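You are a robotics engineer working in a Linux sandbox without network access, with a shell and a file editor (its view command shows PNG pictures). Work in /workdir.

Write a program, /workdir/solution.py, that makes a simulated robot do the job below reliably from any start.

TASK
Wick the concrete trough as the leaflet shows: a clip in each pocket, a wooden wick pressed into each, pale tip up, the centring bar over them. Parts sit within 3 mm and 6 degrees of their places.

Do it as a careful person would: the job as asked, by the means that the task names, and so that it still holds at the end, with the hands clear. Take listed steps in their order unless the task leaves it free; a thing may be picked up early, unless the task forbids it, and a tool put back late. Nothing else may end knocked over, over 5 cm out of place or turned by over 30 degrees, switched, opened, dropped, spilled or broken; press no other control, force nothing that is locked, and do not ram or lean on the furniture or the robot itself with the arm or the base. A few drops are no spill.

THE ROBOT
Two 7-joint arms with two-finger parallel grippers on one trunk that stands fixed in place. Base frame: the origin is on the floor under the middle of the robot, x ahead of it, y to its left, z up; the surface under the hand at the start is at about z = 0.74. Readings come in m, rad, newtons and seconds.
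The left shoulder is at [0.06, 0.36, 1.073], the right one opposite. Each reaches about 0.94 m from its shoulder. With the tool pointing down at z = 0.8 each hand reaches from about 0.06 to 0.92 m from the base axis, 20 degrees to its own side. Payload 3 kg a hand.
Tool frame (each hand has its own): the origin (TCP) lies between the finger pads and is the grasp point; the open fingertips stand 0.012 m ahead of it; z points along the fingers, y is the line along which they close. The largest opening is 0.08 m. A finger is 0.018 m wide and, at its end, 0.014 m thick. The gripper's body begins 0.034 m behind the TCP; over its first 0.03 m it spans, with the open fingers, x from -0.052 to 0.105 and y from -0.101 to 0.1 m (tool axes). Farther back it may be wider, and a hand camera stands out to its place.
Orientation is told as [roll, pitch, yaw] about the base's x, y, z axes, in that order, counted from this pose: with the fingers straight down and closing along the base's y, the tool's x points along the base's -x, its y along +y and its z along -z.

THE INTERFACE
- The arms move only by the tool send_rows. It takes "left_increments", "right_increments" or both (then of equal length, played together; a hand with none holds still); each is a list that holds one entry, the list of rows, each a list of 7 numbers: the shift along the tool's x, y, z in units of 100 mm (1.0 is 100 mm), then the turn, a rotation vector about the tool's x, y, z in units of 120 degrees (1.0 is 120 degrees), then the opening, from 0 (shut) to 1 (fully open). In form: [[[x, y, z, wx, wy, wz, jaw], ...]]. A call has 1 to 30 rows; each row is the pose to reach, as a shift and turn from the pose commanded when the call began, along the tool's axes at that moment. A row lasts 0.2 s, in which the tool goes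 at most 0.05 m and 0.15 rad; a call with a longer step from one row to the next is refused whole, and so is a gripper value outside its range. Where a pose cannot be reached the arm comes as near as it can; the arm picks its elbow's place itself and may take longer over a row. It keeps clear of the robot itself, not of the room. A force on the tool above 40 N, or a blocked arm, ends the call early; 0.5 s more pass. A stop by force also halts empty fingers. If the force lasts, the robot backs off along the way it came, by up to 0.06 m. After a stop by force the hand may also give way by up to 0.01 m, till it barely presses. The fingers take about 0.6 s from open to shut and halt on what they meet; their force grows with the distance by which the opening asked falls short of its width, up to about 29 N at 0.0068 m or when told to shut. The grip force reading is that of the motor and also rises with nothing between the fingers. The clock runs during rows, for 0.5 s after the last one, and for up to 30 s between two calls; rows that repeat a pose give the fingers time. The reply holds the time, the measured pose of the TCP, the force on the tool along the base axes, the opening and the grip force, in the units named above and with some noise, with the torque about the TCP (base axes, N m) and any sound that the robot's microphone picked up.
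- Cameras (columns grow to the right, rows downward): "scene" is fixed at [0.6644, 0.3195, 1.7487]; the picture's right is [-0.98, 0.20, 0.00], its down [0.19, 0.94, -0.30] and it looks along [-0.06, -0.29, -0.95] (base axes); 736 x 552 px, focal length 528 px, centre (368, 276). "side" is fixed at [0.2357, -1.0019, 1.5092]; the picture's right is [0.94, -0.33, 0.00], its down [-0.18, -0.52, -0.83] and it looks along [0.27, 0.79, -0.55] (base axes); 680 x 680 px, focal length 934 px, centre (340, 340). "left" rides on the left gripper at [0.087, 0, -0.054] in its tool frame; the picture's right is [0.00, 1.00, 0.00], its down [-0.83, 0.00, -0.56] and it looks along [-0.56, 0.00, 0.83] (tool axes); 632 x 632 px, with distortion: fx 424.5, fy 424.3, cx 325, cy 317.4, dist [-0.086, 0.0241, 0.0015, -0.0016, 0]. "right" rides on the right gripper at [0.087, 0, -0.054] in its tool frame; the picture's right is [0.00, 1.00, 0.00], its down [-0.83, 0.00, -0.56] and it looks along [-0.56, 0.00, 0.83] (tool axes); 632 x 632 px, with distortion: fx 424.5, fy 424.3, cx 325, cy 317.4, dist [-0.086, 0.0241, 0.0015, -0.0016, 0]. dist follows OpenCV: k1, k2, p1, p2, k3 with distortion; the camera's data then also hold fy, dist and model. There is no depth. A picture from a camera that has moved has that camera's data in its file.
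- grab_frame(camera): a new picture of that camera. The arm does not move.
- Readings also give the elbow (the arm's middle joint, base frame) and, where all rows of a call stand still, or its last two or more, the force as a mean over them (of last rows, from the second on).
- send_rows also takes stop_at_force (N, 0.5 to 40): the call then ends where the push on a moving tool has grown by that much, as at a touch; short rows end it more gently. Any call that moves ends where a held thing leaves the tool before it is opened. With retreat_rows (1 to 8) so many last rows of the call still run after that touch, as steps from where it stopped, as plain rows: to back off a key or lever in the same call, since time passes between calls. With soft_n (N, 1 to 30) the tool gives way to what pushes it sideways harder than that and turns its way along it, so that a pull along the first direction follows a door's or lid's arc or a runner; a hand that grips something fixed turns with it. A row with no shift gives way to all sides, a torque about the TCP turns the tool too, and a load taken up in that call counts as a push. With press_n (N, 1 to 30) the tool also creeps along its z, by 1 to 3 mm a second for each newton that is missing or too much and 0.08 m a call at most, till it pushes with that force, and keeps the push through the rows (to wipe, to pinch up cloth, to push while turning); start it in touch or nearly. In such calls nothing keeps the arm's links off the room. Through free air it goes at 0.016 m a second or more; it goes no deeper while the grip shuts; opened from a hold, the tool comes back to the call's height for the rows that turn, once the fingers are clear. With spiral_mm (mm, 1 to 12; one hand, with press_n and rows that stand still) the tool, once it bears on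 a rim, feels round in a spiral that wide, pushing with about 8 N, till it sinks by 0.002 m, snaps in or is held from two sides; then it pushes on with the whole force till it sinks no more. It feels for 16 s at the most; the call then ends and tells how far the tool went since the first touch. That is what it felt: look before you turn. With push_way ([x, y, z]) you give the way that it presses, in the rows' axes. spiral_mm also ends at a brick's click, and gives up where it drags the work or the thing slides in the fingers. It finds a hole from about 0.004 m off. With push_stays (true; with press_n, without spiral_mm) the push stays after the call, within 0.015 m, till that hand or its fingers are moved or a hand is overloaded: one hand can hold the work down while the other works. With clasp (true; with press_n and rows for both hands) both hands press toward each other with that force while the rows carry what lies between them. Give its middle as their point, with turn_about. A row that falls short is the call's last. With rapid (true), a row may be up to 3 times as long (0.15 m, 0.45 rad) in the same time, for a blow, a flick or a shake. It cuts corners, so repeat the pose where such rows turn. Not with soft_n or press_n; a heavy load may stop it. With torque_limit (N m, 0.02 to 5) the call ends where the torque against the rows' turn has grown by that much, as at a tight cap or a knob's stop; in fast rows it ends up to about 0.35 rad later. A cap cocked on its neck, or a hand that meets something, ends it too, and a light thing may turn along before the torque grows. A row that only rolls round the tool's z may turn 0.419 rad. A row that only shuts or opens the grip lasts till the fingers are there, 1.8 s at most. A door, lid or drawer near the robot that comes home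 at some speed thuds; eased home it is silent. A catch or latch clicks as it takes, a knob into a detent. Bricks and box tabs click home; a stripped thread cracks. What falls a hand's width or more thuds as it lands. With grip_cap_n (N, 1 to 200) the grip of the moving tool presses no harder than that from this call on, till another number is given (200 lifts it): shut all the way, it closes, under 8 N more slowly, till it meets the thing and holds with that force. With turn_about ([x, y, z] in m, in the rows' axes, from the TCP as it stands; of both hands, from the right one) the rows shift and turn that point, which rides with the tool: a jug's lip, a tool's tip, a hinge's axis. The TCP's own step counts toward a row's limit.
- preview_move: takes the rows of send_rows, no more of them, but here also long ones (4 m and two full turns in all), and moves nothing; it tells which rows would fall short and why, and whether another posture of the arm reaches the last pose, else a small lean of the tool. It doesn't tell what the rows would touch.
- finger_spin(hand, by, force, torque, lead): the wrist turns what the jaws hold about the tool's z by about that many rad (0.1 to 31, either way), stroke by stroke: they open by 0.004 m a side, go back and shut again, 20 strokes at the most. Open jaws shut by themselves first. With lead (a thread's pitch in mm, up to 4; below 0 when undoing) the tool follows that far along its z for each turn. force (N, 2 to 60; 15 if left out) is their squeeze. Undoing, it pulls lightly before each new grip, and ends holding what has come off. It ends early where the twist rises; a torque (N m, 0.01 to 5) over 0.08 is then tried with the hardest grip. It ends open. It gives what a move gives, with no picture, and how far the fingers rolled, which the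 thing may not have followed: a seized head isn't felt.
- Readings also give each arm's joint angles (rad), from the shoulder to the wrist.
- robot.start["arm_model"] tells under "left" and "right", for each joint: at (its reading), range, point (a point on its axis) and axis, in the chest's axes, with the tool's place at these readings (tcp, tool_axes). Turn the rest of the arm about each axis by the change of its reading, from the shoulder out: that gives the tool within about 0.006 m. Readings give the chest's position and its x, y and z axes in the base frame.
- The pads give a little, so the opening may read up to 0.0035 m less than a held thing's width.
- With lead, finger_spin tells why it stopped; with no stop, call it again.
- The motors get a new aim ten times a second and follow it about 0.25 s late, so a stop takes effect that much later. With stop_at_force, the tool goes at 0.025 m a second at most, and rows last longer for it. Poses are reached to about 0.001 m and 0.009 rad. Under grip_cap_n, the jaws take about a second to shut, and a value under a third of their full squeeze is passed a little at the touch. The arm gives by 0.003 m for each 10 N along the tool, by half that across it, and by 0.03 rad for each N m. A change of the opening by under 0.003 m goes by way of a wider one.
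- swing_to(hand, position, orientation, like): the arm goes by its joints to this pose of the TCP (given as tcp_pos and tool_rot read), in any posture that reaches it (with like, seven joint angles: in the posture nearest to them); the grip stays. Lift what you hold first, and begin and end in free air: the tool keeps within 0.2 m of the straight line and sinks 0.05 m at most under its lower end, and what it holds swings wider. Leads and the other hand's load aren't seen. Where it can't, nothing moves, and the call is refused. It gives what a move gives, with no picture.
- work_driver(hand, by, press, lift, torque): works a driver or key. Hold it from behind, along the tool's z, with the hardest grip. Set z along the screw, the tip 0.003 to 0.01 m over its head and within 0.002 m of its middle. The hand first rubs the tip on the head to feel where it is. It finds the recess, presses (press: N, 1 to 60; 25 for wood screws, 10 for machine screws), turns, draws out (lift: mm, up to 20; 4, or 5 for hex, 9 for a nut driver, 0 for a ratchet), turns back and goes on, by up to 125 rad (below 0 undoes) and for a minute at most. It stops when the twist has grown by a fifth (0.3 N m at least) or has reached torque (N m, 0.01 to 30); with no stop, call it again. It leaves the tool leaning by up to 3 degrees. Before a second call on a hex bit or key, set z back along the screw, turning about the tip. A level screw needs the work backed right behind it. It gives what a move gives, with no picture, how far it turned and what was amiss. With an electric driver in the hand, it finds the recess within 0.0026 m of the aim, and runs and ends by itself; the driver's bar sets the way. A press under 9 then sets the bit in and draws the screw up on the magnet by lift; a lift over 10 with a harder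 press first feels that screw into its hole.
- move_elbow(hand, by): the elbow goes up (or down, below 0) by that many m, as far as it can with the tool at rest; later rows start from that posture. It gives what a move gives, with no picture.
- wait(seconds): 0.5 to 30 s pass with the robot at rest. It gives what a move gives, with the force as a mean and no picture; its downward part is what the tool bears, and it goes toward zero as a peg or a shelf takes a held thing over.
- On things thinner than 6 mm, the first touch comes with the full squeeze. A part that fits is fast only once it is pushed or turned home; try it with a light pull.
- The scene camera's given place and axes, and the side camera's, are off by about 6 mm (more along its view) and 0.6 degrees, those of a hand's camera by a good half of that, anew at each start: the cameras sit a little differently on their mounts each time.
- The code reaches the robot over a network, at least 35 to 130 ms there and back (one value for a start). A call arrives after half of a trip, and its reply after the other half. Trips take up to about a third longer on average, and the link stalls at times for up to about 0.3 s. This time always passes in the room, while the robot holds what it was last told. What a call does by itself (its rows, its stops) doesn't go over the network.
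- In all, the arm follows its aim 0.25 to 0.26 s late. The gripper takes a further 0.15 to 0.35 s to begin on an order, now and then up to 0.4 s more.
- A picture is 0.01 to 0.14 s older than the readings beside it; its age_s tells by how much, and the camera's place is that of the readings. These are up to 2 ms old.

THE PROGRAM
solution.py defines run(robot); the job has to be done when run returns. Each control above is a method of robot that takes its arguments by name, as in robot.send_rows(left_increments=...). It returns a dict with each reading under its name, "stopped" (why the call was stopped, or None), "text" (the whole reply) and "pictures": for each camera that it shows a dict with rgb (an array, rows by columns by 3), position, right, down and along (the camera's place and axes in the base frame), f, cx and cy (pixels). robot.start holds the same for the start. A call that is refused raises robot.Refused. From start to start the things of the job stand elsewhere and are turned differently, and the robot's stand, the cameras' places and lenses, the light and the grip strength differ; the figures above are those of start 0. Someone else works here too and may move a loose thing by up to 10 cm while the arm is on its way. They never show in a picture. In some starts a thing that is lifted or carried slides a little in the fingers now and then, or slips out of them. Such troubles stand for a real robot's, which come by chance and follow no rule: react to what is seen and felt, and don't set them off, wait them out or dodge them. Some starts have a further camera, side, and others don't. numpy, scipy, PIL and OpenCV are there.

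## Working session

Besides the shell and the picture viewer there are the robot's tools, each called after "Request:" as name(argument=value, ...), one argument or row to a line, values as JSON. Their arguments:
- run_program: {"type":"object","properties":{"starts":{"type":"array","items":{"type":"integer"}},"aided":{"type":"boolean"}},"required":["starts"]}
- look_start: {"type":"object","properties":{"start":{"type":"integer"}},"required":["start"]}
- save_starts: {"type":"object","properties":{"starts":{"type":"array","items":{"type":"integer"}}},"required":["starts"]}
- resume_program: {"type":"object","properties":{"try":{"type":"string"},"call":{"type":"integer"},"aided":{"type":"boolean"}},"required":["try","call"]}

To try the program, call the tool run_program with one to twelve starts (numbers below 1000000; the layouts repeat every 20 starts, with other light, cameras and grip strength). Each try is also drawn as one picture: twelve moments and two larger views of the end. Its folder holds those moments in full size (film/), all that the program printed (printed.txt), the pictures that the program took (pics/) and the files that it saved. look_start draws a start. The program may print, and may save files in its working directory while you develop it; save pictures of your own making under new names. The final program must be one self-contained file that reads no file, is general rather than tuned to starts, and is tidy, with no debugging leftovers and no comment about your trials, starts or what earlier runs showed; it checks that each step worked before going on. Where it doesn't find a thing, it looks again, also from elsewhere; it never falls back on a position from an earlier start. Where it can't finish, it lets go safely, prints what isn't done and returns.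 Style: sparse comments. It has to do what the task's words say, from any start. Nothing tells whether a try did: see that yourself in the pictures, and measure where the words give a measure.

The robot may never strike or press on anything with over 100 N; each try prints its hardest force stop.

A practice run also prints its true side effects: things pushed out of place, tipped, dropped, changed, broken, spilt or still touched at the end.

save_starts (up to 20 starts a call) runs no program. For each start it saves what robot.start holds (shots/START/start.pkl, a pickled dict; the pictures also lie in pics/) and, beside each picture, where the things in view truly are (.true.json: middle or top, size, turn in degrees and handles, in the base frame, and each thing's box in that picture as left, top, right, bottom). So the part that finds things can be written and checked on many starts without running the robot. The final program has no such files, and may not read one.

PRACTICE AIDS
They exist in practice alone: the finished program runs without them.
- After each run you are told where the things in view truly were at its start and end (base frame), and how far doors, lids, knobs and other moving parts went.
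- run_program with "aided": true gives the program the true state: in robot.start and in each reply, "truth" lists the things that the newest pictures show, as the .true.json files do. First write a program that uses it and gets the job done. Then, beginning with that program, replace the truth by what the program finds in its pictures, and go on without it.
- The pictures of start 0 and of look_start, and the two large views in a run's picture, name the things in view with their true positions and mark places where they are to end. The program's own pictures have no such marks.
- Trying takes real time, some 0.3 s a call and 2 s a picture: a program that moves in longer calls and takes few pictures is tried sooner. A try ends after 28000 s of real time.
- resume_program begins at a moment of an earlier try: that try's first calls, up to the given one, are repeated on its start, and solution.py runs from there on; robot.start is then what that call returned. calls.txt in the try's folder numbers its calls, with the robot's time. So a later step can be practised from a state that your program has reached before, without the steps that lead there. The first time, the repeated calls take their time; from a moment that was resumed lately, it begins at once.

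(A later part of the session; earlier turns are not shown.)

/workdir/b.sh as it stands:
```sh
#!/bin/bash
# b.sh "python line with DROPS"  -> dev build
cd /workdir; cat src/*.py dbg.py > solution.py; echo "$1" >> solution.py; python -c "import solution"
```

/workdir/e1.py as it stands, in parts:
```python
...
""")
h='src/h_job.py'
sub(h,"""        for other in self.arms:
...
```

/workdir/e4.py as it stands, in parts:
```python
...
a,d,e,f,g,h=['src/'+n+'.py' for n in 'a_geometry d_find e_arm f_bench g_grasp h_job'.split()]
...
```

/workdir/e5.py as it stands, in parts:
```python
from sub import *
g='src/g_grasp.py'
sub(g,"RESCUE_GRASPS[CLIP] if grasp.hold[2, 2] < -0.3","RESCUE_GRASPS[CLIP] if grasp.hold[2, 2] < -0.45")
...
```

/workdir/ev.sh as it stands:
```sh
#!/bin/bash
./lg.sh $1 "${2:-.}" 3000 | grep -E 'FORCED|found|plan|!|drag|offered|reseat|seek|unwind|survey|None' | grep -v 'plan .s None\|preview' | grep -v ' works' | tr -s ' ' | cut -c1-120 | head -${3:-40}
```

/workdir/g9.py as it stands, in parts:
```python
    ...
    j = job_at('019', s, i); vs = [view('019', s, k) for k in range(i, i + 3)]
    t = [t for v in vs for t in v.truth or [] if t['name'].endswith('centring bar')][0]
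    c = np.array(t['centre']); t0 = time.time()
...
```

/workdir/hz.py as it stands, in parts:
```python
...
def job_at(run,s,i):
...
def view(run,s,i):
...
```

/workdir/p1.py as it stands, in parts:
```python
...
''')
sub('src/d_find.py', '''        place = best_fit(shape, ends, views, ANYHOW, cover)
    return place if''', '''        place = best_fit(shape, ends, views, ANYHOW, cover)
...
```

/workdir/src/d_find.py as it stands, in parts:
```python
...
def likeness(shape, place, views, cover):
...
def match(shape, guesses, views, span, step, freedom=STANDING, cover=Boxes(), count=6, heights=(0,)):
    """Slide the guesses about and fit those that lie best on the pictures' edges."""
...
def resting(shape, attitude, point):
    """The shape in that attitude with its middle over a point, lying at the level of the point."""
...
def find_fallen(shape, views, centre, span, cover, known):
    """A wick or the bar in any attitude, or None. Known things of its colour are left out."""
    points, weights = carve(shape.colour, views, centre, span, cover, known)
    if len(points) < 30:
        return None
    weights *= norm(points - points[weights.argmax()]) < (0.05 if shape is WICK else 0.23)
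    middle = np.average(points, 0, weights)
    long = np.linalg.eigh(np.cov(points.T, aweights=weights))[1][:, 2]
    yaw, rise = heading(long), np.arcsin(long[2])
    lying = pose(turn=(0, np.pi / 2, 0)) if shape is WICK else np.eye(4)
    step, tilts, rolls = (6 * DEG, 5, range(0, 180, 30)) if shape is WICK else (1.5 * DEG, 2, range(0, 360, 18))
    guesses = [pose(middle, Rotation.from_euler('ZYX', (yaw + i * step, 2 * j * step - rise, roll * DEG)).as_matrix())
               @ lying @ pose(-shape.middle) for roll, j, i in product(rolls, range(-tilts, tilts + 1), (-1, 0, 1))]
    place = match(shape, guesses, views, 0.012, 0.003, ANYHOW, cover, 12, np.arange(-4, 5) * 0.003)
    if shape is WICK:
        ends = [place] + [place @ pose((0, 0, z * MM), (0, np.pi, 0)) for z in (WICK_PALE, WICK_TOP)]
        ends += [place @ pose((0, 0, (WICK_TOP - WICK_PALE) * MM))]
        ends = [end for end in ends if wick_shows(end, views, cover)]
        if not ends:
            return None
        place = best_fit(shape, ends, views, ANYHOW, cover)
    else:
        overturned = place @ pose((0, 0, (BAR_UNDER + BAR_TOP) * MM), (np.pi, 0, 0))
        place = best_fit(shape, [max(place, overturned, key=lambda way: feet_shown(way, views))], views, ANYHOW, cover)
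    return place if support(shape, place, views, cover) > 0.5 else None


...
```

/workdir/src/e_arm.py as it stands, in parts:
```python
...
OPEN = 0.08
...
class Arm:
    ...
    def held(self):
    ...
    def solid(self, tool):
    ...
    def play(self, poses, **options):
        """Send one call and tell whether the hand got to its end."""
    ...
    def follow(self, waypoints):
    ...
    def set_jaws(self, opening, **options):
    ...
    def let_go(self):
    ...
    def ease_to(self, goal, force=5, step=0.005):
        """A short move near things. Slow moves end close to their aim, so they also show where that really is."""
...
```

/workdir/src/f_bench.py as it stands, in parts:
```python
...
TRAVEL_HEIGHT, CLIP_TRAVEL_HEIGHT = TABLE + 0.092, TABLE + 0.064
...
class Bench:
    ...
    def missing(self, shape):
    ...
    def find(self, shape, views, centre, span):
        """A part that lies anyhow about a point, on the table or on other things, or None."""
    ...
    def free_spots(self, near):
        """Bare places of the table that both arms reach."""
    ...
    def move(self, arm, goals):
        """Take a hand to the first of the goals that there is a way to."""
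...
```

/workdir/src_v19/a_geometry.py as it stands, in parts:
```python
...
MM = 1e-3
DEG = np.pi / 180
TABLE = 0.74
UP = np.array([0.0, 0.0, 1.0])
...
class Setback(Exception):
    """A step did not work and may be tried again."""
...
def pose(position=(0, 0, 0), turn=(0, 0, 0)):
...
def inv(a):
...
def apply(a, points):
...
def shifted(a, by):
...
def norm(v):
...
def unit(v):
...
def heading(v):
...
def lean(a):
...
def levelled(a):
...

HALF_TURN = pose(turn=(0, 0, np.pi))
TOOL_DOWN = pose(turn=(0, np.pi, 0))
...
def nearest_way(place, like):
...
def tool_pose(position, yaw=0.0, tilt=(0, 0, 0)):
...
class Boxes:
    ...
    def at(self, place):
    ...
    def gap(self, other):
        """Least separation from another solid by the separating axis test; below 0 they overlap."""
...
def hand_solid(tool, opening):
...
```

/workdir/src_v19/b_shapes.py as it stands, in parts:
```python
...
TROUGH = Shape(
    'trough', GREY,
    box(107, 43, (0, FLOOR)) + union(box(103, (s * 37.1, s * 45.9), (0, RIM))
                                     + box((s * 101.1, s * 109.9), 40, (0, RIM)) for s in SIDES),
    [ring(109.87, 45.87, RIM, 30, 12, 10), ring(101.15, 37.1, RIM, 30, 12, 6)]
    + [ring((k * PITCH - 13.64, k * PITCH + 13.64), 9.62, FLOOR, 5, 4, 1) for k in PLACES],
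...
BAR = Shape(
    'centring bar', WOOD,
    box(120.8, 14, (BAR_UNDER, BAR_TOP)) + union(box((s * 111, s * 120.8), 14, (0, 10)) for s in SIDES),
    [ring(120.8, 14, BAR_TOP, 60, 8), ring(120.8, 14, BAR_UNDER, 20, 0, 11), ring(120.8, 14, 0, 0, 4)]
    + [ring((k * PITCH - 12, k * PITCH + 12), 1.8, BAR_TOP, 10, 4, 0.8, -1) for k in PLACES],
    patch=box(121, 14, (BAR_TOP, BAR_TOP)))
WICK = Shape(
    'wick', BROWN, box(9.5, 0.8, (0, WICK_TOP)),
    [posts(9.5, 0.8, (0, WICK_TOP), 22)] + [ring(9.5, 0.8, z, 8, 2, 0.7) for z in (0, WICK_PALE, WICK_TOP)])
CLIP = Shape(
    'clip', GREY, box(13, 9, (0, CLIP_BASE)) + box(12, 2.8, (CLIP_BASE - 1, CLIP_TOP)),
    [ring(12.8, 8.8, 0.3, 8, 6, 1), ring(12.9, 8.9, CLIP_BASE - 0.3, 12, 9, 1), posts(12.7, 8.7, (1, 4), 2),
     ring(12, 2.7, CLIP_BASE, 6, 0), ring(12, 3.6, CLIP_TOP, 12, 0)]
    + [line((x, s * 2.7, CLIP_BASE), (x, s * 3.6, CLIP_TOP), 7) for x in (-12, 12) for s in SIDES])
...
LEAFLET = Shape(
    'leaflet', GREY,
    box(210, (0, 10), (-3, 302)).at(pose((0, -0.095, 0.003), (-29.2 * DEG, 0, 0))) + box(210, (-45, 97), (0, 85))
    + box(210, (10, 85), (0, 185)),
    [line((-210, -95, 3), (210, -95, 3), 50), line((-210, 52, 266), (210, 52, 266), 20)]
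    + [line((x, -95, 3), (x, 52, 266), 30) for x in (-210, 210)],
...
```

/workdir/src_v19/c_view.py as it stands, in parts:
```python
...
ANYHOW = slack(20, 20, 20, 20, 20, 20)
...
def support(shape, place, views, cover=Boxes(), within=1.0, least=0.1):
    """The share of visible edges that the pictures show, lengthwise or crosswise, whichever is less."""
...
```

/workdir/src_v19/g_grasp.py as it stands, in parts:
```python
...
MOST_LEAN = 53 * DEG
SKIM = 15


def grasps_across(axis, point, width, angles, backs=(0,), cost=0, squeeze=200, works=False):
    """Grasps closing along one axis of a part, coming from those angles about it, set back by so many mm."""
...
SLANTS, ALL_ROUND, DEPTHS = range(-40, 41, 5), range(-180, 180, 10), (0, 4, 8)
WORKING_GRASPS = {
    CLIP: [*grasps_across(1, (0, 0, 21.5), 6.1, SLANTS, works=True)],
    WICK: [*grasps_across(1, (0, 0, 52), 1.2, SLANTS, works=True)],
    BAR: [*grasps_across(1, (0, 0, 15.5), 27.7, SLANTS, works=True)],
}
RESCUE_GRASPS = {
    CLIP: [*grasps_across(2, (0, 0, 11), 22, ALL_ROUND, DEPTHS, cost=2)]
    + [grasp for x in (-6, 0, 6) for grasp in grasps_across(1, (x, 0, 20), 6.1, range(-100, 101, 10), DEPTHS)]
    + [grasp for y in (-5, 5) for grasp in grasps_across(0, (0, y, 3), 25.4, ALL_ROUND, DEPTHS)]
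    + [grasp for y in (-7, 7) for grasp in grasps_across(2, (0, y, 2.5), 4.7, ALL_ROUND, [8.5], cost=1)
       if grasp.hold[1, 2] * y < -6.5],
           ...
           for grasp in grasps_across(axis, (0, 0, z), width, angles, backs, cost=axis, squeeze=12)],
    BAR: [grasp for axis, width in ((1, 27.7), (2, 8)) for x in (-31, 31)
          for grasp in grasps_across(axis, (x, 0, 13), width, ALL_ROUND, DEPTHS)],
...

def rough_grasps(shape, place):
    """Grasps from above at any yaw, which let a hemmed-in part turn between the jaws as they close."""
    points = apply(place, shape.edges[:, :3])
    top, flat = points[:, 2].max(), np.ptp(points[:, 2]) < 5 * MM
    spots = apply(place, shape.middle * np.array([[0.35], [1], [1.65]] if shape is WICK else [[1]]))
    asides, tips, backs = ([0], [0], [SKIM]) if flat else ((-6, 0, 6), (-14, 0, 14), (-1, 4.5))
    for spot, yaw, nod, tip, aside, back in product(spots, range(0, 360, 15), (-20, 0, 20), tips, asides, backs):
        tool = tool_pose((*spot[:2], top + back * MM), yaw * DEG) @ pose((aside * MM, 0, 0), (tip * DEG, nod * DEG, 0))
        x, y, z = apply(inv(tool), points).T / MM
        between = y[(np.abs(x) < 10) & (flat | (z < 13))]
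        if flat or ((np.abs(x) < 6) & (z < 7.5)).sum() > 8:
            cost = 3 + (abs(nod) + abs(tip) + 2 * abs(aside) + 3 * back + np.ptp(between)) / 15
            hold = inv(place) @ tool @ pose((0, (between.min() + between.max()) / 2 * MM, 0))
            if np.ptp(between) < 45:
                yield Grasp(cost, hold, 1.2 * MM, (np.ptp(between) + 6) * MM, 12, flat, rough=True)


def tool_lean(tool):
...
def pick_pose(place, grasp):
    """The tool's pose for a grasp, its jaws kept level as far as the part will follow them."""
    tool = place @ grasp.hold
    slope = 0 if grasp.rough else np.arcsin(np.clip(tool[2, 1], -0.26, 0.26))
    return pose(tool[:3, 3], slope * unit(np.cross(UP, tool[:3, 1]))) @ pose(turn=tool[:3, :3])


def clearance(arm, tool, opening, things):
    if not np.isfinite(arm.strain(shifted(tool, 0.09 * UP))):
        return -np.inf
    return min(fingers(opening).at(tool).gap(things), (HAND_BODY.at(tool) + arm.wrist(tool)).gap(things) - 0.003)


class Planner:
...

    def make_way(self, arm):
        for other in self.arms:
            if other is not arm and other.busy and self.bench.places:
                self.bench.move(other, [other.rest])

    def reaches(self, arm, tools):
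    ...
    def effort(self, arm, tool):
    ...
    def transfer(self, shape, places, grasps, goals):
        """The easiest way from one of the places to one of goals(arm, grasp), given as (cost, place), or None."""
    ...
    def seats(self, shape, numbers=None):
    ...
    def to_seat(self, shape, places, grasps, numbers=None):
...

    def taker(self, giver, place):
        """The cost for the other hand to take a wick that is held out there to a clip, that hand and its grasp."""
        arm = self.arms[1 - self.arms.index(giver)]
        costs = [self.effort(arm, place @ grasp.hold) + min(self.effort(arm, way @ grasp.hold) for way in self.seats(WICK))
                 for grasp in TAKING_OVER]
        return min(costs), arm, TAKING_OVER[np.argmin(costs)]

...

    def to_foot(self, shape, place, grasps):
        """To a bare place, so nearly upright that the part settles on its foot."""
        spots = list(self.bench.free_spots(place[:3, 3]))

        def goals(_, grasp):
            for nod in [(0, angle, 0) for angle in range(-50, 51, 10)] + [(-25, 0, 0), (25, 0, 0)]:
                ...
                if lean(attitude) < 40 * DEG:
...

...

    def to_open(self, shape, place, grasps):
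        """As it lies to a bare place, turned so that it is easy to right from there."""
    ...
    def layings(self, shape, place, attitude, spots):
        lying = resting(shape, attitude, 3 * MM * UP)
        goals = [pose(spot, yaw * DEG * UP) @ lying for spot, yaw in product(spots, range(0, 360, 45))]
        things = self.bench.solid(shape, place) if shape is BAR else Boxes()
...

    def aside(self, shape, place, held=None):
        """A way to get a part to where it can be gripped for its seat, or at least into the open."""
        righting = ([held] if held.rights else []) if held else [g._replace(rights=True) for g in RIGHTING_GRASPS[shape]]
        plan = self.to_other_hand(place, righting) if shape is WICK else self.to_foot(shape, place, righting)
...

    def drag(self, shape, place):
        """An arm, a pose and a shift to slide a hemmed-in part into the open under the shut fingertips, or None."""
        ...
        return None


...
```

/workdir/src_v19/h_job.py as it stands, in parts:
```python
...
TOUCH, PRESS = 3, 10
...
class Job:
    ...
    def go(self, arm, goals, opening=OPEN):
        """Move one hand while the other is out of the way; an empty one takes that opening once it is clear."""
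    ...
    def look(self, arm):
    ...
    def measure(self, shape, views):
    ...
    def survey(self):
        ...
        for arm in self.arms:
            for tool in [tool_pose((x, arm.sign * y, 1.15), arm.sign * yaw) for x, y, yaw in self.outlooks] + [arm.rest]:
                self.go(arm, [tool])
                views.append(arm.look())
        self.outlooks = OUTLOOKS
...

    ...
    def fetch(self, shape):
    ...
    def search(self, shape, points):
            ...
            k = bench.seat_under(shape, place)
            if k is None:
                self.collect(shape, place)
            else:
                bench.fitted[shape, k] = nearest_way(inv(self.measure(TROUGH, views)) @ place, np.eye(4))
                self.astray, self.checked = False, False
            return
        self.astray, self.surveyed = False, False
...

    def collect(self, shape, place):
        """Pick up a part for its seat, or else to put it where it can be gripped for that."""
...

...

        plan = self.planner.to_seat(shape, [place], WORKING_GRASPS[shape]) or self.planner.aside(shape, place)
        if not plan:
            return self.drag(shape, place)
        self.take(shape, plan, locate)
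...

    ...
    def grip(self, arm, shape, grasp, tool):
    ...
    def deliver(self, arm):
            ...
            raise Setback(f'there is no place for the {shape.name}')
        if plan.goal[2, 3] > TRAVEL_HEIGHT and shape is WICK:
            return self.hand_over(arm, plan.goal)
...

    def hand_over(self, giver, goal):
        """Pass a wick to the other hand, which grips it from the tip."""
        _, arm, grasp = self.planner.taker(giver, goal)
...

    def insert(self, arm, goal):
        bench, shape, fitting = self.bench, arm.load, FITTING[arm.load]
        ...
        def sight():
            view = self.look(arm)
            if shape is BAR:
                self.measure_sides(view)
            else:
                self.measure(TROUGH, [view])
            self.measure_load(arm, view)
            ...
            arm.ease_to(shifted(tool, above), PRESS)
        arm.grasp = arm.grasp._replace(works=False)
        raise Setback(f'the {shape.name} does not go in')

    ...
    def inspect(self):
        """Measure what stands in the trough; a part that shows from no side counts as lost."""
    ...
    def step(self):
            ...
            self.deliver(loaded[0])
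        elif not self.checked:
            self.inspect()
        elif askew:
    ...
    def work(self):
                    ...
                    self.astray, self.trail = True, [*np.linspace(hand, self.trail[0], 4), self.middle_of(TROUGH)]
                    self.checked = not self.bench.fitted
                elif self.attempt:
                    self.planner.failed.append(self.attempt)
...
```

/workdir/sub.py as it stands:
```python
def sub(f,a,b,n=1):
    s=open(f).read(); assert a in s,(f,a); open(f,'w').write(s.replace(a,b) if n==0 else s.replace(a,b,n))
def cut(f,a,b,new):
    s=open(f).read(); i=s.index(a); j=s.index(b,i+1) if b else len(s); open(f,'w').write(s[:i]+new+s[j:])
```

View /workdir/pics/m.png

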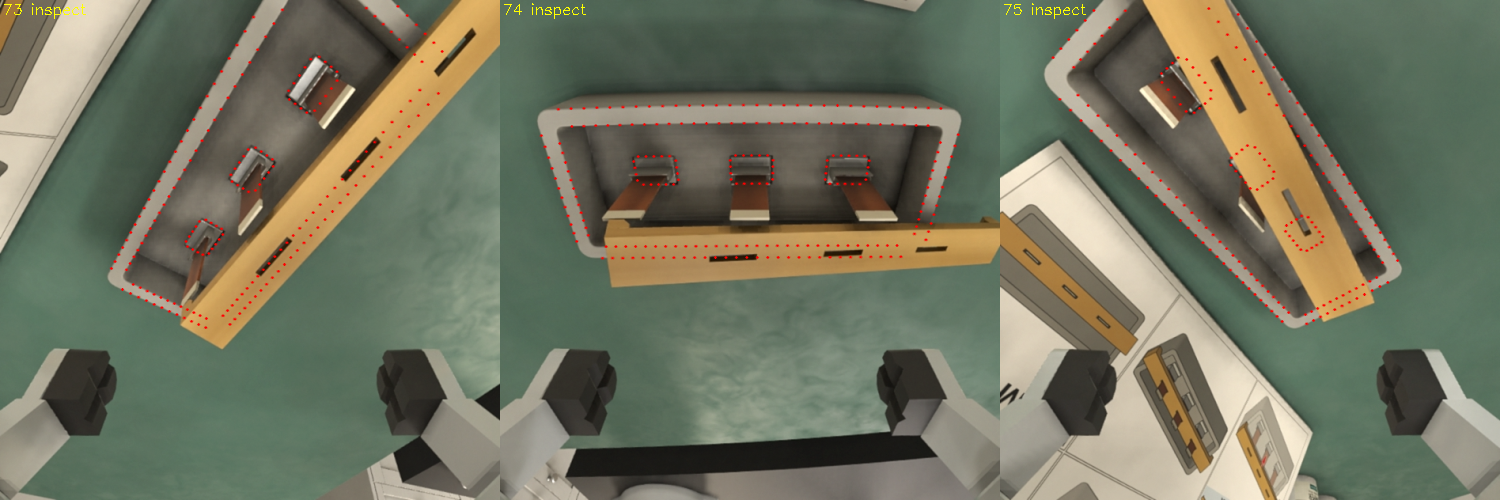

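```bash
cd /workdir && cat > p2.py <<'EOF'
from sub import *
sub('src/d_find.py', '''    else:
        overturned = place''', '''    else:
        place = match(shape, [place @ pose((x * MM, 0, 0)) for x in range(-48, 49, 3)], views, 0, 0.003, ANYHOW, cover)
        overturned = place''')
cut('src/g_grasp.py', "    BAR: [grasp for axis, width in ((1, 27.7), (2, 8))", "def rough_grasps", '''    BAR: [grasp for axis, width in ((1, 27.7), (2, 8)) for x in (-88, -42, 42, 88)
          for grasp in grasps_across(axis, (x, 0, 13), width, ALL_ROUND, (2, 7, 12), cost=abs(x) / 60)],
}
# With these the other hand takes over: a wick from its tip, the bar from its top or a side.
TAKING_GRASPS = {
    WICK: [*grasps_across(1, (0, 0, 52), 1.2, [0], works=True)][::2],
    BAR: [grasp._replace(rights=True) for axis, width, angles in ((1, 27.7, [0]), (2, 8, (-90, 90))) for x in (-42, 42)
          for grasp in grasps_across(axis, (x, 0, 13), width, angles)][::2],
}


def takings(shape, held):
    """The other hand's grasps that keep clear of the holding hand and come from nearer the part's top."""
    holder = hand_solid(held.hold, held.opening)
    return [grasp for grasp in TAKING_GRASPS.get(shape, []) if grasp.hold[2, 2] < held.hold[2, 2] - 0.5
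            and hand_solid(grasp.hold, grasp.opening).gap(holder) > 0.012]


# From these a part can be set on its foot or passed to the other hand.
RIGHTING_GRASPS = {
    CLIP: [grasp for grasp in RESCUE_GRASPS[CLIP] if grasp.hold[2, 2] < -0.45],
    WICK: [grasp for grasp in RESCUE_GRASPS[WICK] if grasp.hold[2, 3] < 0.02 and len(takings(WICK, grasp)) > 1],
    BAR: [grasp for grasp in RESCUE_GRASPS[BAR] if abs(grasp.hold[0, 2]) < 0.7],
}


''')
cut('src/g_grasp.py', "    def taker(self", "    def to_foot(", '''    def taking(self, arm, shape, place, grasp):
        """The cost of taking over a part that is held out there, and of bringing a wick on to its clip."""
        onward = min(self.effort(arm, way @ grasp.hold) for way in self.seats(shape)) if grasp.works else 0
        return self.effort(arm, place @ grasp.hold) + onward

    def to_other_hand(self, shape, place, grasps):
        """Hold a part out so that the other hand can grip it aslant from its own side."""
        spots = [spot + OFFER_HEIGHT * UP for spot in self.bench.free_spots(place[:3, 3])]
        known = {}

        def offers(arm, grasp):
            for spot, roll in product(spots, range(0, 360, 45)):
                offer = tool_pose(spot, roll * DEG, (-arm.sign * 45 * DEG, 0, 0)) @ inv(grasp.hold)
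                yield self.taking(arm, shape, offer, grasp), offer

        def goals(giver, held):
            for grasp in takings(shape, held):
                if (giver, id(grasp)) not in known:
                    known[giver, id(grasp)] = list(offers(self.other(giver), grasp))
                yield from known[giver, id(grasp)]

        return self.transfer(shape, [place], grasps, goals)

''')
sub('src/g_grasp.py', '''    def make_way(self, arm):
        for other in self.arms:
            if other is not arm and other.busy and self.bench.places:
                self.bench.move(other, [other.rest])
''', '''    def other(self, arm):
        return self.arms[1 - self.arms.index(arm)]

    def make_way(self, arm):
        other = self.other(arm)
        if other.busy and self.bench.places:
            self.bench.move(other, [other.rest])
''')
sub('src/g_grasp.py', "SKIM = 15\n", "SKIM = 15\nOFFER_HEIGHT = 0.15\n")
cut('src/g_grasp.py', "        righting = ([held] if held.rights", "    def drag(", '''        righting = [grasp._replace(rights=True) for grasp in RIGHTING_GRASPS[shape]]
        righting = [held] * held.rights if held else righting
        return (shape is not WICK and self.to_foot(shape, place, righting)
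                or shape is not CLIP and self.to_other_hand(shape, place, righting)
                or self.to_open(shape, place, [held] if held else [*RESCUE_GRASPS[shape], *rough_grasps(shape, place)]))

''')
sub('src/g_grasp.py', '''        lying = resting(shape, attitude, 3 * MM * UP)
''', '''        if shape is BAR:
            attitude = with_level_axis(attitude, 0)
        lying = resting(shape, attitude, 3 * MM * UP)
''')
cut('src/g_grasp.py', "    tool = place @ grasp.hold\n    slope", "def clearance", '''    return with_level_axis(place @ grasp.hold, 1, 0 if grasp.rough else 15 * DEG)


''')
sub('src/a_geometry.py', '''HALF_TURN = pose''', '''def with_level_axis(a, axis, most=np.pi):
    slope = np.clip(np.arctan2(a[2, axis], norm(a[:2, axis])), -most, most)
    return pose(a[:3, 3], slope * unit(np.cross(UP, a[:3, axis]))) @ pose(turn=a[:3, :3])


HALF_TURN = pose''')
# job
sub('src/h_job.py', '''            for tool in [tool_pose((x, arm.sign * y, 1.15), arm.sign * yaw) for x, y, yaw in self.outlooks] + [arm.rest]:
                self.go(arm, [tool])
''', '''            outlooks = [tool_pose((x, arm.sign * y, 1.15), arm.sign * yaw) for x, y, yaw in self.outlooks]
            for tool in outlooks + [arm.rest]:
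                self.go(arm, [tool, arm.rest])
''')
sub('src/h_job.py', '''            if k is None:
                self.collect(shape, place)
            else:
                bench.fitted[shape, k] = nearest_way(inv(self.measure(TROUGH, views)) @ place, np.eye(4))
                self.astray, self.checked = False, False
''', '''            if k is not None:
                bench.fitted[shape, k] = nearest_way(inv(self.measure(TROUGH, views)) @ place, np.eye(4))
                self.astray, self.checked = False, False
            elif shape is BAR and lean(place) < 3 * DEG and place[2, 3] < TABLE + 0.003:
                bench.places[BAR], self.astray = levelled(place), False
            else:
                self.collect(shape, place)
''')
sub('src/h_job.py', '''        plan = self.planner.to_seat(shape, [place], WORKING_GRASPS[shape]) or self.planner.aside(shape, place)
        if not plan:
            return self.drag''', '''        plan = self.checked and self.planner.to_seat(shape, [place], WORKING_GRASPS[shape])
        plan = plan or self.planner.aside(shape, place)
        if not plan:
            return self.drag''')
sub('src/h_job.py', "if plan.goal[2, 3] > TRAVEL_HEIGHT and shape is WICK:", "if plan.goal[2, 3] > TRAVEL_HEIGHT:")
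cut('src/h_job.py', '''        """Pass a wick to the other hand''', "    def insert(", '''        """Pass a part to the other hand, which grips it from nearer its top."""
        shape, arm, tool = giver.load, self.planner.other(giver), goal @ inv(giver.in_hand)
        grasp = min(takings(shape, giver.grasp._replace(hold=inv(giver.in_hand))),
                    key=lambda grasp: self.planner.taking(arm, shape, goal, grasp))
        self.attempt = giver, tool
        self.go(giver, [tool])
        clear, views = goal @ grasp.hold @ pose(-0.14 * UP), []
        self.bench.move(arm, [clear])
        giver.grasp = giver.grasp._replace(rights=False)
        try:
            arm.opening = OPEN
            for roll in (-0.8, 0.8, 0):
                arm.follow([clear @ pose((0.08 if shape is WICK else 0.04) * UP, roll * UP)])
                views.append(arm.look())
            giver.play([giver.aim])
            cover = hand_solid(giver.tool, giver.width)
            pivots = [giver.tool @ pose(turn=(0, turn * DEG, 0)) @ giver.in_hand @ pose(turn=roll * DEG * UP)
                      for turn, roll in product(range(-21, 22, 3), (-12, 0, 12))]
            place = match(shape, pivots, views, 0.008, 0.002, ANYHOW, cover, 10, np.arange(-4, 5) * 0.002)
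            if support(shape, place, views, cover) < 0.45:
                raise Setback(f'the {shape.name} does not show in the fingers')
            arm.set_jaws(grasp.opening)
            for back, step in ((0.035, 0.005), (0, 0.003)):
                arm.ease_to(place @ grasp.hold @ pose(-back * UP), step=step)
            self.grip(arm, shape, grasp, place @ grasp.hold)
            giver.let_go()
            giver.ease_to(giver.aim @ pose(-0.035 * UP), PRESS)
        finally:
            arm.follow([arm.aim @ pose(-0.06 * UP), clear])

''')
sub('src/h_job.py', '''        arm.grasp = arm.grasp._replace(works=False)
        raise Setback(f'the {shape.name} does not go in')''', '''        arm.grasp, self.checked = arm.grasp._replace(works=False), not bench.fitted
        raise Setback(f'the {shape.name} does not go in')''')
sub('src/h_job.py', '''        elif not self.checked:
            self.inspect()''', '''        elif self.astray and wanted == [BAR]:
            self.fetch(BAR)
        elif not self.checked:
            self.inspect()''')
sub('src/h_job.py', "self.checked = not self.bench.fitted\n                elif", "self.checked = self.checked and bool(self.bench.missing(WICK))\n                elif")
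EOF
python p2.py; python g9.py; sed -n 1,40p g6.py
```

```text
1 None [0.6 0.1 0.8] 14
3 [ 0.   0.2 -0.1] tilt 101 100 36 6 sup 0.58 11s
5 [-0.9  1.5  0.1] tilt 180 180 36 0 sup 0.98 13s
10 [-1.4  0.2  0.3] tilt 179 180 36 0 sup 0.83 14s
from hz import *
from collections import Counter
rng=np.random.default_rng(1); C={}
cases={'clip up':(CLIP,(0,0,0)),'clip side':(CLIP,(109,0,0)),'clip end':(CLIP,(0,93,0)),'wick flat':(WICK,(90,0,0)),'wick edge':(WICK,(0,90,0))}
sel=sys.argv[1]; N=int(sys.argv[2])
for run,s in (('015',6),('015',8),('014',14),('014',9)):
    j=job_at(run,s,17); b=j.bench; P=j.planner; T=b.places[TROUGH]; loose=b.loose
    for (name,(sh,tilt)),where in product(cases.items(),('table','trough')):
      if sel not in name: continue
      for n in range(N):
        ks=list(rng.permutation(PLACES)[:rng.integers(0,3)])
        b.fitted={(CLIP,k):seat(CLIP,k) for k in (ks if sh is CLIP else PLACES)}
        if sh is WICK: b.fitted.update({(WICK,k):seat(WICK,k) for k in ks})
        b.loose=loose[:2-len(ks)] if sh is CLIP else []
        while True:
            src=loose[rng.integers(len(loose))][1] if sh is CLIP else b.places[BLOCK][:3,3]
            pt=apply(T,np.array([rng.uniform(-100,100),rng.uniform(-37,37),FLOOR])*MM) if where=='trough' else np.r_[(src+rng.uniform()*(T[:3,3]-src))[:2]+rng.normal(0,.03,2),TABLE-.0005]
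            p=resting(sh,pose(turn=rng.uniform(0,6.28)*UP)@pose(turn=np.multiply(tilt,DEG)),pt)
            if sh.solid.at(shifted(p,.002*UP)).gap(b.solid())>0: break
        t=time.time()
        pl=P.to_seat(sh,[p],WORKING_GRASPS[sh]); r='seat'
        if not pl:
            pl=P.aside(sh,p); r='none' if not pl else 'rough' if pl.grasp.rough else 'hand' if pl.goal[2,3]>.85 else 'righted' if lean(pl.goal)<.8 else 'moved'
        if r in ('moved','rough'):
            q=P.aside(sh,shifted(pl.goal,-.004*UP)); r+='+' if q and q.grasp.rights else '-'
        if not pl and P.drag(sh,p): r='drag'
        c=C.setdefault((name,where),Counter()); c[r]+=1; c['tmax']=max(c['tmax'],round(time.time()-t))
for k,c in C.items(): print(k,dict(c))
```

```bash
cd /workdir && cat > g10.py <<'EOF'
from hz import *
import hz
np.set_printoptions(precision=1, suppress=True)
s,i=1,73
j = job_at('019', s, i); vs = [view('019', s, k) for k in range(i, i + 3)]
t = [t for v in vs for t in v.truth or [] if t['name'].endswith('centring bar')][0]
c = np.array(t['centre']); print(c/MM, t)
G=find_fallen.__globals__; _m=G['match']; _c=G['carve']
def m(sh,gs,v,*a):
    r=_m(sh,gs,v,*a); print('guess',(apply(gs[len(gs)//2],sh.middle)-c)/MM,'match',(apply(r,sh.middle)-c)/MM,lean(r)/DEG,support(sh,r,v,a[3]),likeness(sh,r,v,a[3])); hz.last=r; return r
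def cv(*a):
    r=_c(*a); print(len(r[0]), r[0].min(0)/MM, r[0].max(0)/MM); return r
G['match']=m; G['carve']=cv
p = j.bench.find(BAR, vs, c, 0.2)
EOF
python g10.py
```

```text
[595.  97. 801.] {'name': 'centring bar', 'centre': [0.595, 0.097, 0.801], 'size': [0.242, 0.028, 0.017], 'yaw': 77.0, 'tilt': 14, 'foot_top_z': [0.763, 0.838]}
13547 [533.  -4. 740.] [641. 248. 839.]
guess [ 5.  26.1  5.9] match [ 4.  12.   1.4] 110.18442657766577 0.3088235294117647 0.49246987685632226
guess [ 4.  12.   1.4] match [ -1.3 -10.3  -4.3] 110.18244013687855 0.423728813559322 0.5532615651672267
```

```bash
cd /workdir && cat > p3.py <<'EOF'
from sub import *
sub('src/d_find.py', '''        place = match(shape, [place @ pose((x * MM, 0, 0)) for x in range(-48, 49, 3)], views, 0, 0.003, ANYHOW, cover)
''', '''        guesses = [place @ pose(shape.middle + (x * MM, 0, 0), (roll * DEG, 0, 0)) @ pose(-shape.middle)
                   for roll, x in product(rolls, range(-40, 41, 10))]
        place = match(shape, guesses, views, 0.009, 0.003, ANYHOW, cover, 12, np.arange(-3, 4) * 0.003)
''')
EOF
python p3.py; python g10.py; python g9.py
cat > g11.py <<'EOF'
from hz import *
from collections import Counter
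np.set_printoptions(precision=1, suppress=True)
rng=np.random.default_rng(1)
for run,s,i in (('019',1,73),('019',3,84),('019',5,93),('019',10,79)):
    j=job_at(run,s,i); b=j.bench; P=j.planner; T=b.places[TROUGH]
    b.places.pop(BAR,None); b.loose=[]
    for roll in (180,90):
        while True:
            pt=np.r_[T[:2,3]+rng.normal(0,.1,2),TABLE]
            p=resting(BAR,pose(turn=rng.uniform(0,6.28)*UP)@pose(turn=(roll*DEG,0,0)),pt)
            if BAR.solid.at(shifted(p,.002*UP)).gap(b.solid())>0: break
        for a in j.arms: a.load=None
        held=None; out=[]
        for n in range(4):
            t=time.time(); pl=P.aside(BAR,p,held)
            if not pl: out.append('none'); break
            out.append('%s %s lean %.0f>%.0f z%.0f tilt %.0f %.0fs'%(pl.arm.side,pl.grasp.hold[:3,3]/MM,tool_lean(pl.place@pl.grasp.hold)/DEG,tool_lean(pl.goal@pl.grasp.hold)/DEG,pl.goal[2,3]/MM,lean(pl.goal)/DEG,time.time()-t))
            if pl.goal[2,3]<TRAVEL_HEIGHT: break
            arm=P.other(pl.arm); held=min(takings(BAR,pl.grasp),key=lambda g:P.taking(arm,BAR,pl.goal,g))
            pl.arm.load=None; arm.load=BAR; arm.in_hand=inv(held.hold); p=pl.goal
        print(s,roll,*out,sep='\n    ')
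EOF
python g11.py
```

```text
[595.  97. 801.] {'name': 'centring bar', 'centre': [0.595, 0.097, 0.801], 'size': [0.242, 0.028, 0.017], 'yaw': 77.0, 'tilt': 14, 'foot_top_z': [0.763, 0.838]}
13547 [533.  -4. 740.] [641. 248. 839.]
guess [ 5.  26.1  5.9] match [ 4.  12.   1.4] 110.18442657766577 0.3088235294117647 0.49246987685632226
guess [12.9 49.8 11. ] match [-0.   0.6  0.4] 13.939430907262409 0.9324055666003976 0.9888722221540642
1 [-0.   0.6  0.5] tilt 14 14 24 4 sup 0.93 16s
3 [ 0.   0.2 -0.1] tilt 101 100 36 6 sup 0.57 14s
5 [-0.9  1.5  0.1] tilt 180 180 36 0 sup 0.97 13s
10 [-1.4  0.2  0.3] tilt 179 180 36 0 sup 0.83 18s
1
    180
    none
1
    90
    left [-44.4   6.6  13. ] lean 20>50 z902 tilt 45 3s
    right [42.  0. 13.] lean 45>0 z743 tilt 0 0s
3
    180
    left [-42.   0.   1.] lean 0>45 z899 tilt 135 3s
    right [42.  0. 13.] lean 45>45 z881 tilt 45 0s
    left [-42.   0.  13.] lean 45>0 z743 tilt 0 0s
3
    90
    left [-42.   2.  13.] lean 0>45 z881 tilt 45 5s
    right [42.  0. 13.] lean 45>0 z743 tilt 0 0s
5
    180
    left [-42.   0.   1.] lean 0>45 z899 tilt 135 2s
    right [42.  0. 13.] lean 45>45 z881 tilt 45 0s
    left [-42.   0.  13.] lean 45>0 z743 tilt 0 0s
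5
    90
    left [-90.4   6.6  13. ] lean 20>50 z902 tilt 45 4s
    right [42.  0. 13.] lean 45>0 z743 tilt 0 0s
10
    180
    left [-88.   0.   1.] lean 0>45 z899 tilt 135 3s
    none
10
    90
    right [42.  2. 13.] lean 0>45 z881 tilt 45 2s
    left [-42.   0.  13.] lean 45>0 z743 tilt 0 0s
```

```bash
cd /workdir && python - <<'EOF'
from sub import *
sub('src/g_grasp.py', "for grasp in grasps_across(axis, (x, 0, 13), width, angles)][::2],", "for grasp in grasps_across(axis, (x, 0, 13), width, angles) if grasp.hold[0, 0] * x > 0][::2],")
sub('g11.py', "        print(s,roll,*out", "        print(s,roll,apply(inv(T),apply(p,BAR.middle))/MM, apply(inv(b.places[LEAFLET]),apply(p,BAR.middle))/MM, heading((inv(T)@p)[:3,0])/DEG, out[-1]=='none' and bool(P.drag(BAR,p)));print('',*out")
EOF
python g11.py | grep -B3 'none'; echo
```

```text
1 180 [ 34.  -74.9   7.7] [ 179.1 -266.7    8.5] 6.2153536289143645 True

    none
```

```bash
cd /workdir && tail -1 solution.py; L="$(tail -1 solution.py)"; ./b.sh "$L"
```

```text
DROPS = {'centring bar': (0.3, 1.1)}
```

Request:
run_program(
  starts=[1,3,5,10],
  aided=true,
)

```text
start 1: the program ran to its end; ended at 601 s after 400 calls; force stops 0; side effects: none; picture: runs/020_start1/film.png
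truly, at the start (base frame, m): concrete trough middle [0.628, 0.144, 0.763], turned -96.0 degrees; wick clip middle [0.673, 0.331, 0.751], turned 26.0 degrees; wick clip middle [0.641, 0.568, 0.751], turned 124.0 degrees; wick clip middle [0.565, 0.533, 0.751], turned 111.0 degrees; centring bar middle [0.466, -0.121, 0.748], turned 19.0 degrees; wooden wick middle [0.789, -0.085, 0.781], turned -127.0 degrees; wooden wick middle [0.759, -0.125, 0.781], turned -127.0 degrees; wooden wick middle [0.729, -0.165, 0.781], turned -127.0 degrees; wick block middle [0.76, -0.125, 0.753], turned -127.0 degrees; sealed wax carton middle [0.938, -0.35, 0.81], turned -96.0 degrees
truly, at the end (base frame, m): concrete trough middle [0.626, 0.144, 0.763], turned -96.0 degrees; wick clip middle [0.619, 0.082, 0.758], turned -96.0 degrees; wick clip middle [0.633, 0.206, 0.758], turned 84.0 degrees; wick clip middle [0.625, 0.144, 0.758], turned 84.0 degrees; centring bar middle [0.625, 0.144, 0.785], turned 84.0 degrees; wooden wick middle [0.633, 0.206, 0.786], turned -96.0 degrees; wooden wick middle [0.625, 0.144, 0.786], turned -96.0 degrees; wooden wick middle [0.619, 0.082, 0.786], turned -96.0 degrees
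forced centring bar 0.83
Setback: dropped for a test.
Setback: the centring bar is not where it was.
The trough is wicked.
cpu 87 s, robot 601 s, 98 pictures

start 3: the program ran to its end; ended at 947 s after 393 calls; force stops 0; side effects: ww bar is still touched; picture: runs/020_start3/film.png
truly, at the start (base frame, m): concrete trough middle [0.525, 0.029, 0.763], turned -173.0 degrees; wick clip middle [0.692, 0.199, 0.751], turned -60.0 degrees; wick clip middle [0.572, 0.13, 0.751], turned -30.0 degrees; wick clip middle [0.687, 0.09, 0.751], turned 93.0 degrees; centring bar middle [0.49, -0.219, 0.748], turned 105.0 degrees; wooden wick middle [0.677, -0.193, 0.781], turned -92.0 degrees; wooden wick middle [0.676, -0.243, 0.781], turned -92.0 degrees; wooden wick middle [0.674, -0.293, 0.781], turned -92.0 degrees; leaflet middle [0.859, -0.057, 0.873], turned -89.0 degrees; wick block middle [0.677, -0.243, 0.753], turned -92.0 degrees
truly, at the end (base frame, m): concrete trough middle [0.525, 0.029, 0.763], turned -173.0 degrees; wick clip middle [0.463, 0.021, 0.758], turned -173.0 degrees; wick clip middle [0.587, 0.036, 0.758], turned 7.0 degrees; wick clip middle [0.525, 0.029, 0.758], turned 7.0 degrees; centring bar middle [0.431, 0.595, 1.097], turned 140.0 degrees; wooden wick middle [0.587, 0.036, 0.786], turned -173.0 degrees; wooden wick middle [0.525, 0.029, 0.786], turned -173.0 degrees; wooden wick middle [0.463, 0.021, 0.786], turned -173.0 degrees
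forced centring bar 0.40
Setback: dropped for a test.
Setback: there is no place for the centring bar.
Setback: there is no place for the centring bar.
Setback: there is no place for the centring bar.
Setback: there is no place for the centring bar.
Setback: there is no place for the centring bar.
Setback: there is no place for the centring bar.
Setback: there is no place for the centring bar.
Setback: there is no place for the centring bar.
Setback: there is no place for the centring bar.
Setback: there is no place for the centring bar.
Setback: there is no place for the centring bar.
Not done: 1 x centring bar not in place, the last part is not checked.
cpu 780 s, robot 947 s, 87 pictures

start 5: the program ran to its end; ended at 703 s after 457 calls; force stops 0; side effects: none; picture: runs/020_start5/film.png
truly, at the start (base frame, m): concrete trough middle [0.662, 0.182, 0.763], turned -107.0 degrees; wick clip middle [0.505, -0.028, 0.751], turned 92.0 degrees; wick clip middle [0.456, 0.124, 0.751], turned -36.0 degrees; wick clip middle [0.549, 0.046, 0.751], turned -123.0 degrees; centring bar middle [0.347, -0.073, 0.748], turned 149.0 degrees; wooden wick middle [0.668, -0.076, 0.781], turned -102.0 degrees; wooden wick middle [0.658, -0.125, 0.781], turned -102.0 degrees; wooden wick middle [0.647, -0.174, 0.781], turned -102.0 degrees; wick block middle [0.659, -0.125, 0.753], turned -102.0 degrees; sealed wax carton middle [0.888, -0.4, 0.81], turned -96.0 degrees; leaflet middle [0.869, 0.097, 0.873], turned -94.0 degrees; wooden lid middle [0.888, 0.52, 0.819], turned -96.0 degrees; candle middle [0.888, 0.52, 0.78], turned -96.0 degrees
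truly, at the end (base frame, m): concrete trough middle [0.662, 0.182, 0.763], turned -107.0 degrees; wick clip middle [0.681, 0.242, 0.758], turned 73.0 degrees; wick clip middle [0.662, 0.182, 0.758], turned -107.0 degrees; wick clip middle [0.643, 0.123, 0.758], turned -107.0 degrees; centring bar middle [0.661, 0.183, 0.785], turned -108.0 degrees; wooden wick middle [0.643, 0.123, 0.786], turned -107.0 degrees; wooden wick middle [0.662, 0.182, 0.786], turned -107.0 degrees; wooden wick middle [0.681, 0.242, 0.786], turned -107.0 degrees
forced centring bar 0.75
Setback: dropped for a test.
Setback: the centring bar slipped out of the fingers.
Setback: the left arm was stopped.
The trough is wicked.
cpu 112 s, robot 703 s, 109 pictures

start 10: the program ran to its end; ended at 744 s after 545 calls; force stops 0; side effects: none; picture: runs/020_start10/film.png
truly, at the start (base frame, m): concrete trough middle [0.518, 0.286, 0.763], turned -94.0 degrees; wick clip middle [0.676, 0.107, 0.751], turned 37.0 degrees; wick clip middle [0.621, 0.195, 0.751], turned -89.0 degrees; wick clip middle [0.682, 0.236, 0.751], turned -128.0 degrees; centring bar middle [0.506, 0.024, 0.748], turned 177.0 degrees; wooden wick middle [0.617, -0.201, 0.781], turned -87.0 degrees; wooden wick middle [0.619, -0.251, 0.781], turned -87.0 degrees; wooden wick middle [0.622, -0.301, 0.781], turned -87.0 degrees; wick block middle [0.621, -0.251, 0.753], turned -87.0 degrees
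truly, at the end (base frame, m): concrete trough middle [0.517, 0.286, 0.763], turned -94.0 degrees; wick clip middle [0.521, 0.348, 0.758], turned 86.0 degrees; wick clip middle [0.513, 0.224, 0.758], turned -94.0 degrees; wick clip middle [0.517, 0.286, 0.758], turned -94.0 degrees; centring bar middle [0.506, 0.024, 0.748], turned 177.0 degrees; wooden wick middle [0.513, 0.224, 0.786], turned 86.0 degrees; wooden wick middle [0.622, -0.252, 0.781], turned -87.0 degrees; wooden wick middle [0.361, -0.119, 0.741], turned 175.0 degrees
Setback: the clip is not where it was.
Setback: the left arm did not get there.
Setback: the right hand touched something on its way.
Setback: the left hand touched something on its way.
Setback: there is no place for the wick.
Setback: there is no place for the wick.
Setback: there is no place for the wick.
Setback: there is no place for the wick.
Setback: there is no place for the wick.
Setback: there is no place for the wick.
Setback: there is no place for the wick.
Setback: there is no place for the wick.
Not done: 2 x wick not in place, 1 x centring bar not in place.
cpu 107 s, robot 744 s, 99 pictures
```

```bash
cd /workdir && ./ev.sh 020_start10 . 24; cat lg.sh; grep -n -B12 -A3 'Cramp' runs/020_start10/log.txt | tr -s ' ' | cut -c1-230 | head -40
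```

```text
 0.0 > survey 
 77.4 found clip [620.74 194.74 752.13] tilt 1 like 0.71 sup 0.63 1s [ 0.26 0.26 -1.13 0. ] @18
 139.0 found clip [681.1 236.1 752.13] tilt 1 like 0.74 sup 0.76 1s [ 0.9 -0.1 -1.13 0. ] @28
 196.3 found clip [675.32 106.93 751.63] tilt 2 like 0.70 sup 0.67 1s [ 0.68 0.07 -0.63 0. ] @38
 203.4 ! Setback('the clip is not where it was') @40
 216.7 found clip None @43
 235.4 found clip None @46
 257.2 found clip None @49
 275.3 found clip None @52
 300.1 found clip None @55
 300.1 ! Cramp('the left arm did not get there') 
 300.1 > unwind left 
 331.8 found clip [650.6 54.34 752.72] tilt 1 like 0.74 sup 0.78 1s [ 1.4 -0.34 -1.72 0. ] @58
 441.1 found wick [476.1 -79.16 740.44] tilt 90 like 0.82 sup 0.75 6s [-0.1 0.16 0.56 90. ] @72
 441.1 plan 0s right w18/31 [ 0. 15. 11.] lean 1>45 tilt 45 [ 480. -236.77 853.23] 
 465.1 plan 0s right w18/31 [ 0. -12.07 10.29] lean 0>45 tilt 45 [ 480. -236.77 853.23] 
 489.5 offered wick [ 481.63 -212.96 876.4 ] tilt 45 like 0.85 sup 0.89 2s [ 0.37 -0.04 -0.4 45. ] @77
 574.1 ! Setback('the right hand touched something on its way') 
 633.2 found wick [ 453.58 -215.76 739.65] tilt 90 like 0.78 sup 0.71 6s [ 0.42 -0.24 1.35 90. ] @92
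 633.2 plan 0s right w18/31 [ 0. 15. 11.] lean 1>45 tilt 45 [ 480. -276.77 853.23] 
 658.5 plan 0s right w18/31 [ 0. -12.69 11.12] lean 0>45 tilt 45 [ 480. -276.77 853.23] 
 680.8 offered wick [ 480.4 -254.41 878.78] tilt 45 like 0.80 sup 0.90 1s [ 0.6 -0.59 -0.78 45. ] @97
 690.4 ! Setback('the left hand touched something on its way') 
 690.4 ! Setback('there is no place for the wick') 
#!/bin/bash
# lg.sh run_start pattern nlines [all]
if [ -z "$4" ]; then awk "/$2/{f=1} f" runs/$1/log.txt | grep -v '   \. ' | awk '/ pic /{p=$4; next} {print $0, (p!=""?"@"p:""); p=""}' | cut -c1-170 | head -$3
else awk "/$2/{f=1} f" runs/$1/log.txt | awk '/ pic /{p=$4; next} {print $0, (p!=""?"@"p:""); p=""}' | tr -s ' ' | cut -c1-170 | head -$3; fi
201- 300.1 #216 preview left hand would fall short: row 8, 9, 10 (row 8: joint 2, 7 at its end (1 is at the shoulder); short by 0.003 m and 0.611 rad; another posture of the arm reaches the last pose)
202- 300.1 #217 preview left hand would fall short: row 9, 10, 11, 12 (row 9: joint 2, 7 at its end (1 is at the shoulder); short by 0.001 m and 0.733 rad; another posture of the arm reaches the last pose)
203- 300.1 #218 preview left hand would fall short: row 7, 8, 9 (row 7: joint 2, 7 at its end (1 is at the shoulder); short by 0.004 m and 1.082 rad; another posture of the arm reaches the last pose)
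204- 300.1 #219 preview left hand would fall short: row 8, 9, 10, 11 (row 8: joint 7 at its end (1 is at the shoulder); short by 0.001 m and 1.239 rad; another posture of the arm reaches the last pose)
205- 300.1 #220 preview left hand would fall short: row 8, 9, 10, 11 (row 8: joint 2, 7 at its end (1 is at the shoulder); short by 0.002 m and 1.065 rad; another posture of the arm reaches the last pose)
206- 300.1 #221 preview left hand would fall short: row 7, 8, 9 (row 7: joint 2, 7 at its end (1 is at the shoulder); short by 0.005 m and 1.03 rad; another posture of the arm reaches the last pose)
207- 300.1 #222 preview left hand would fall short: row 8, 9, 10, 11 (row 8: joint 2, 7 at its end (1 is at the shoulder); short by 0.001 m and 1.169 rad; another posture of the arm reaches the last pose)
208- 300.1 #223 preview left hand would fall short: row 8, 9, 10 (row 8: joint 2, 7 at its end (1 is at the shoulder); short by 0.002 m and 0.681 rad; another posture of the arm reaches the last pose)
209- 300.1 #224 preview left hand would fall short: row 9, 10, 11, 12 (row 9: joint 2, 7 at its end (1 is at the shoulder); short by 0.001 m and 0.838 rad; another posture of the arm reaches the last pose)
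210- 300.1 #225 preview left hand would fall short: row 9, 10, 11, 12 (row 9: joint 2, 7 at its end (1 is at the shoulder); short by 0.001 m and 0.681 rad; another posture of the arm reaches the last pose)
211- 300.1 #226 preview left hand would fall short: row 8, 9, 10 (row 8: joint 2, 7 at its end (1 is at the shoulder); short by 0.001 m and 0.611 rad; another posture of the arm reaches the last pose)
212- 300.1 #227 preview left hand would fall short: row 9, 10, 11, 12 (row 9: joint 2, 7 at its end (1 is at the shoulder); short by 0.002 m and 0.75 rad; another posture of the arm reaches the last pose)
213: 300.1 ! Cramp('the left arm did not get there')
214- 300.1 > unwind left
215- 317.2 #229 . l 14 [ 401.2 622.2 1103.7] w80.2 e0.5,2.4,3.9 
216- 318.9 #230 . l 0 [ 400.2 619.9 1100. ] w80.2 e-0.5,0.1,0.2 hand=left posi=[0.4, 0.62, 1.1] orie=[0.0, 0.0, -0.7] like=[0.093, -0.124, 0.058, 2.375, 0.009, 0.89, 0.143] 
```

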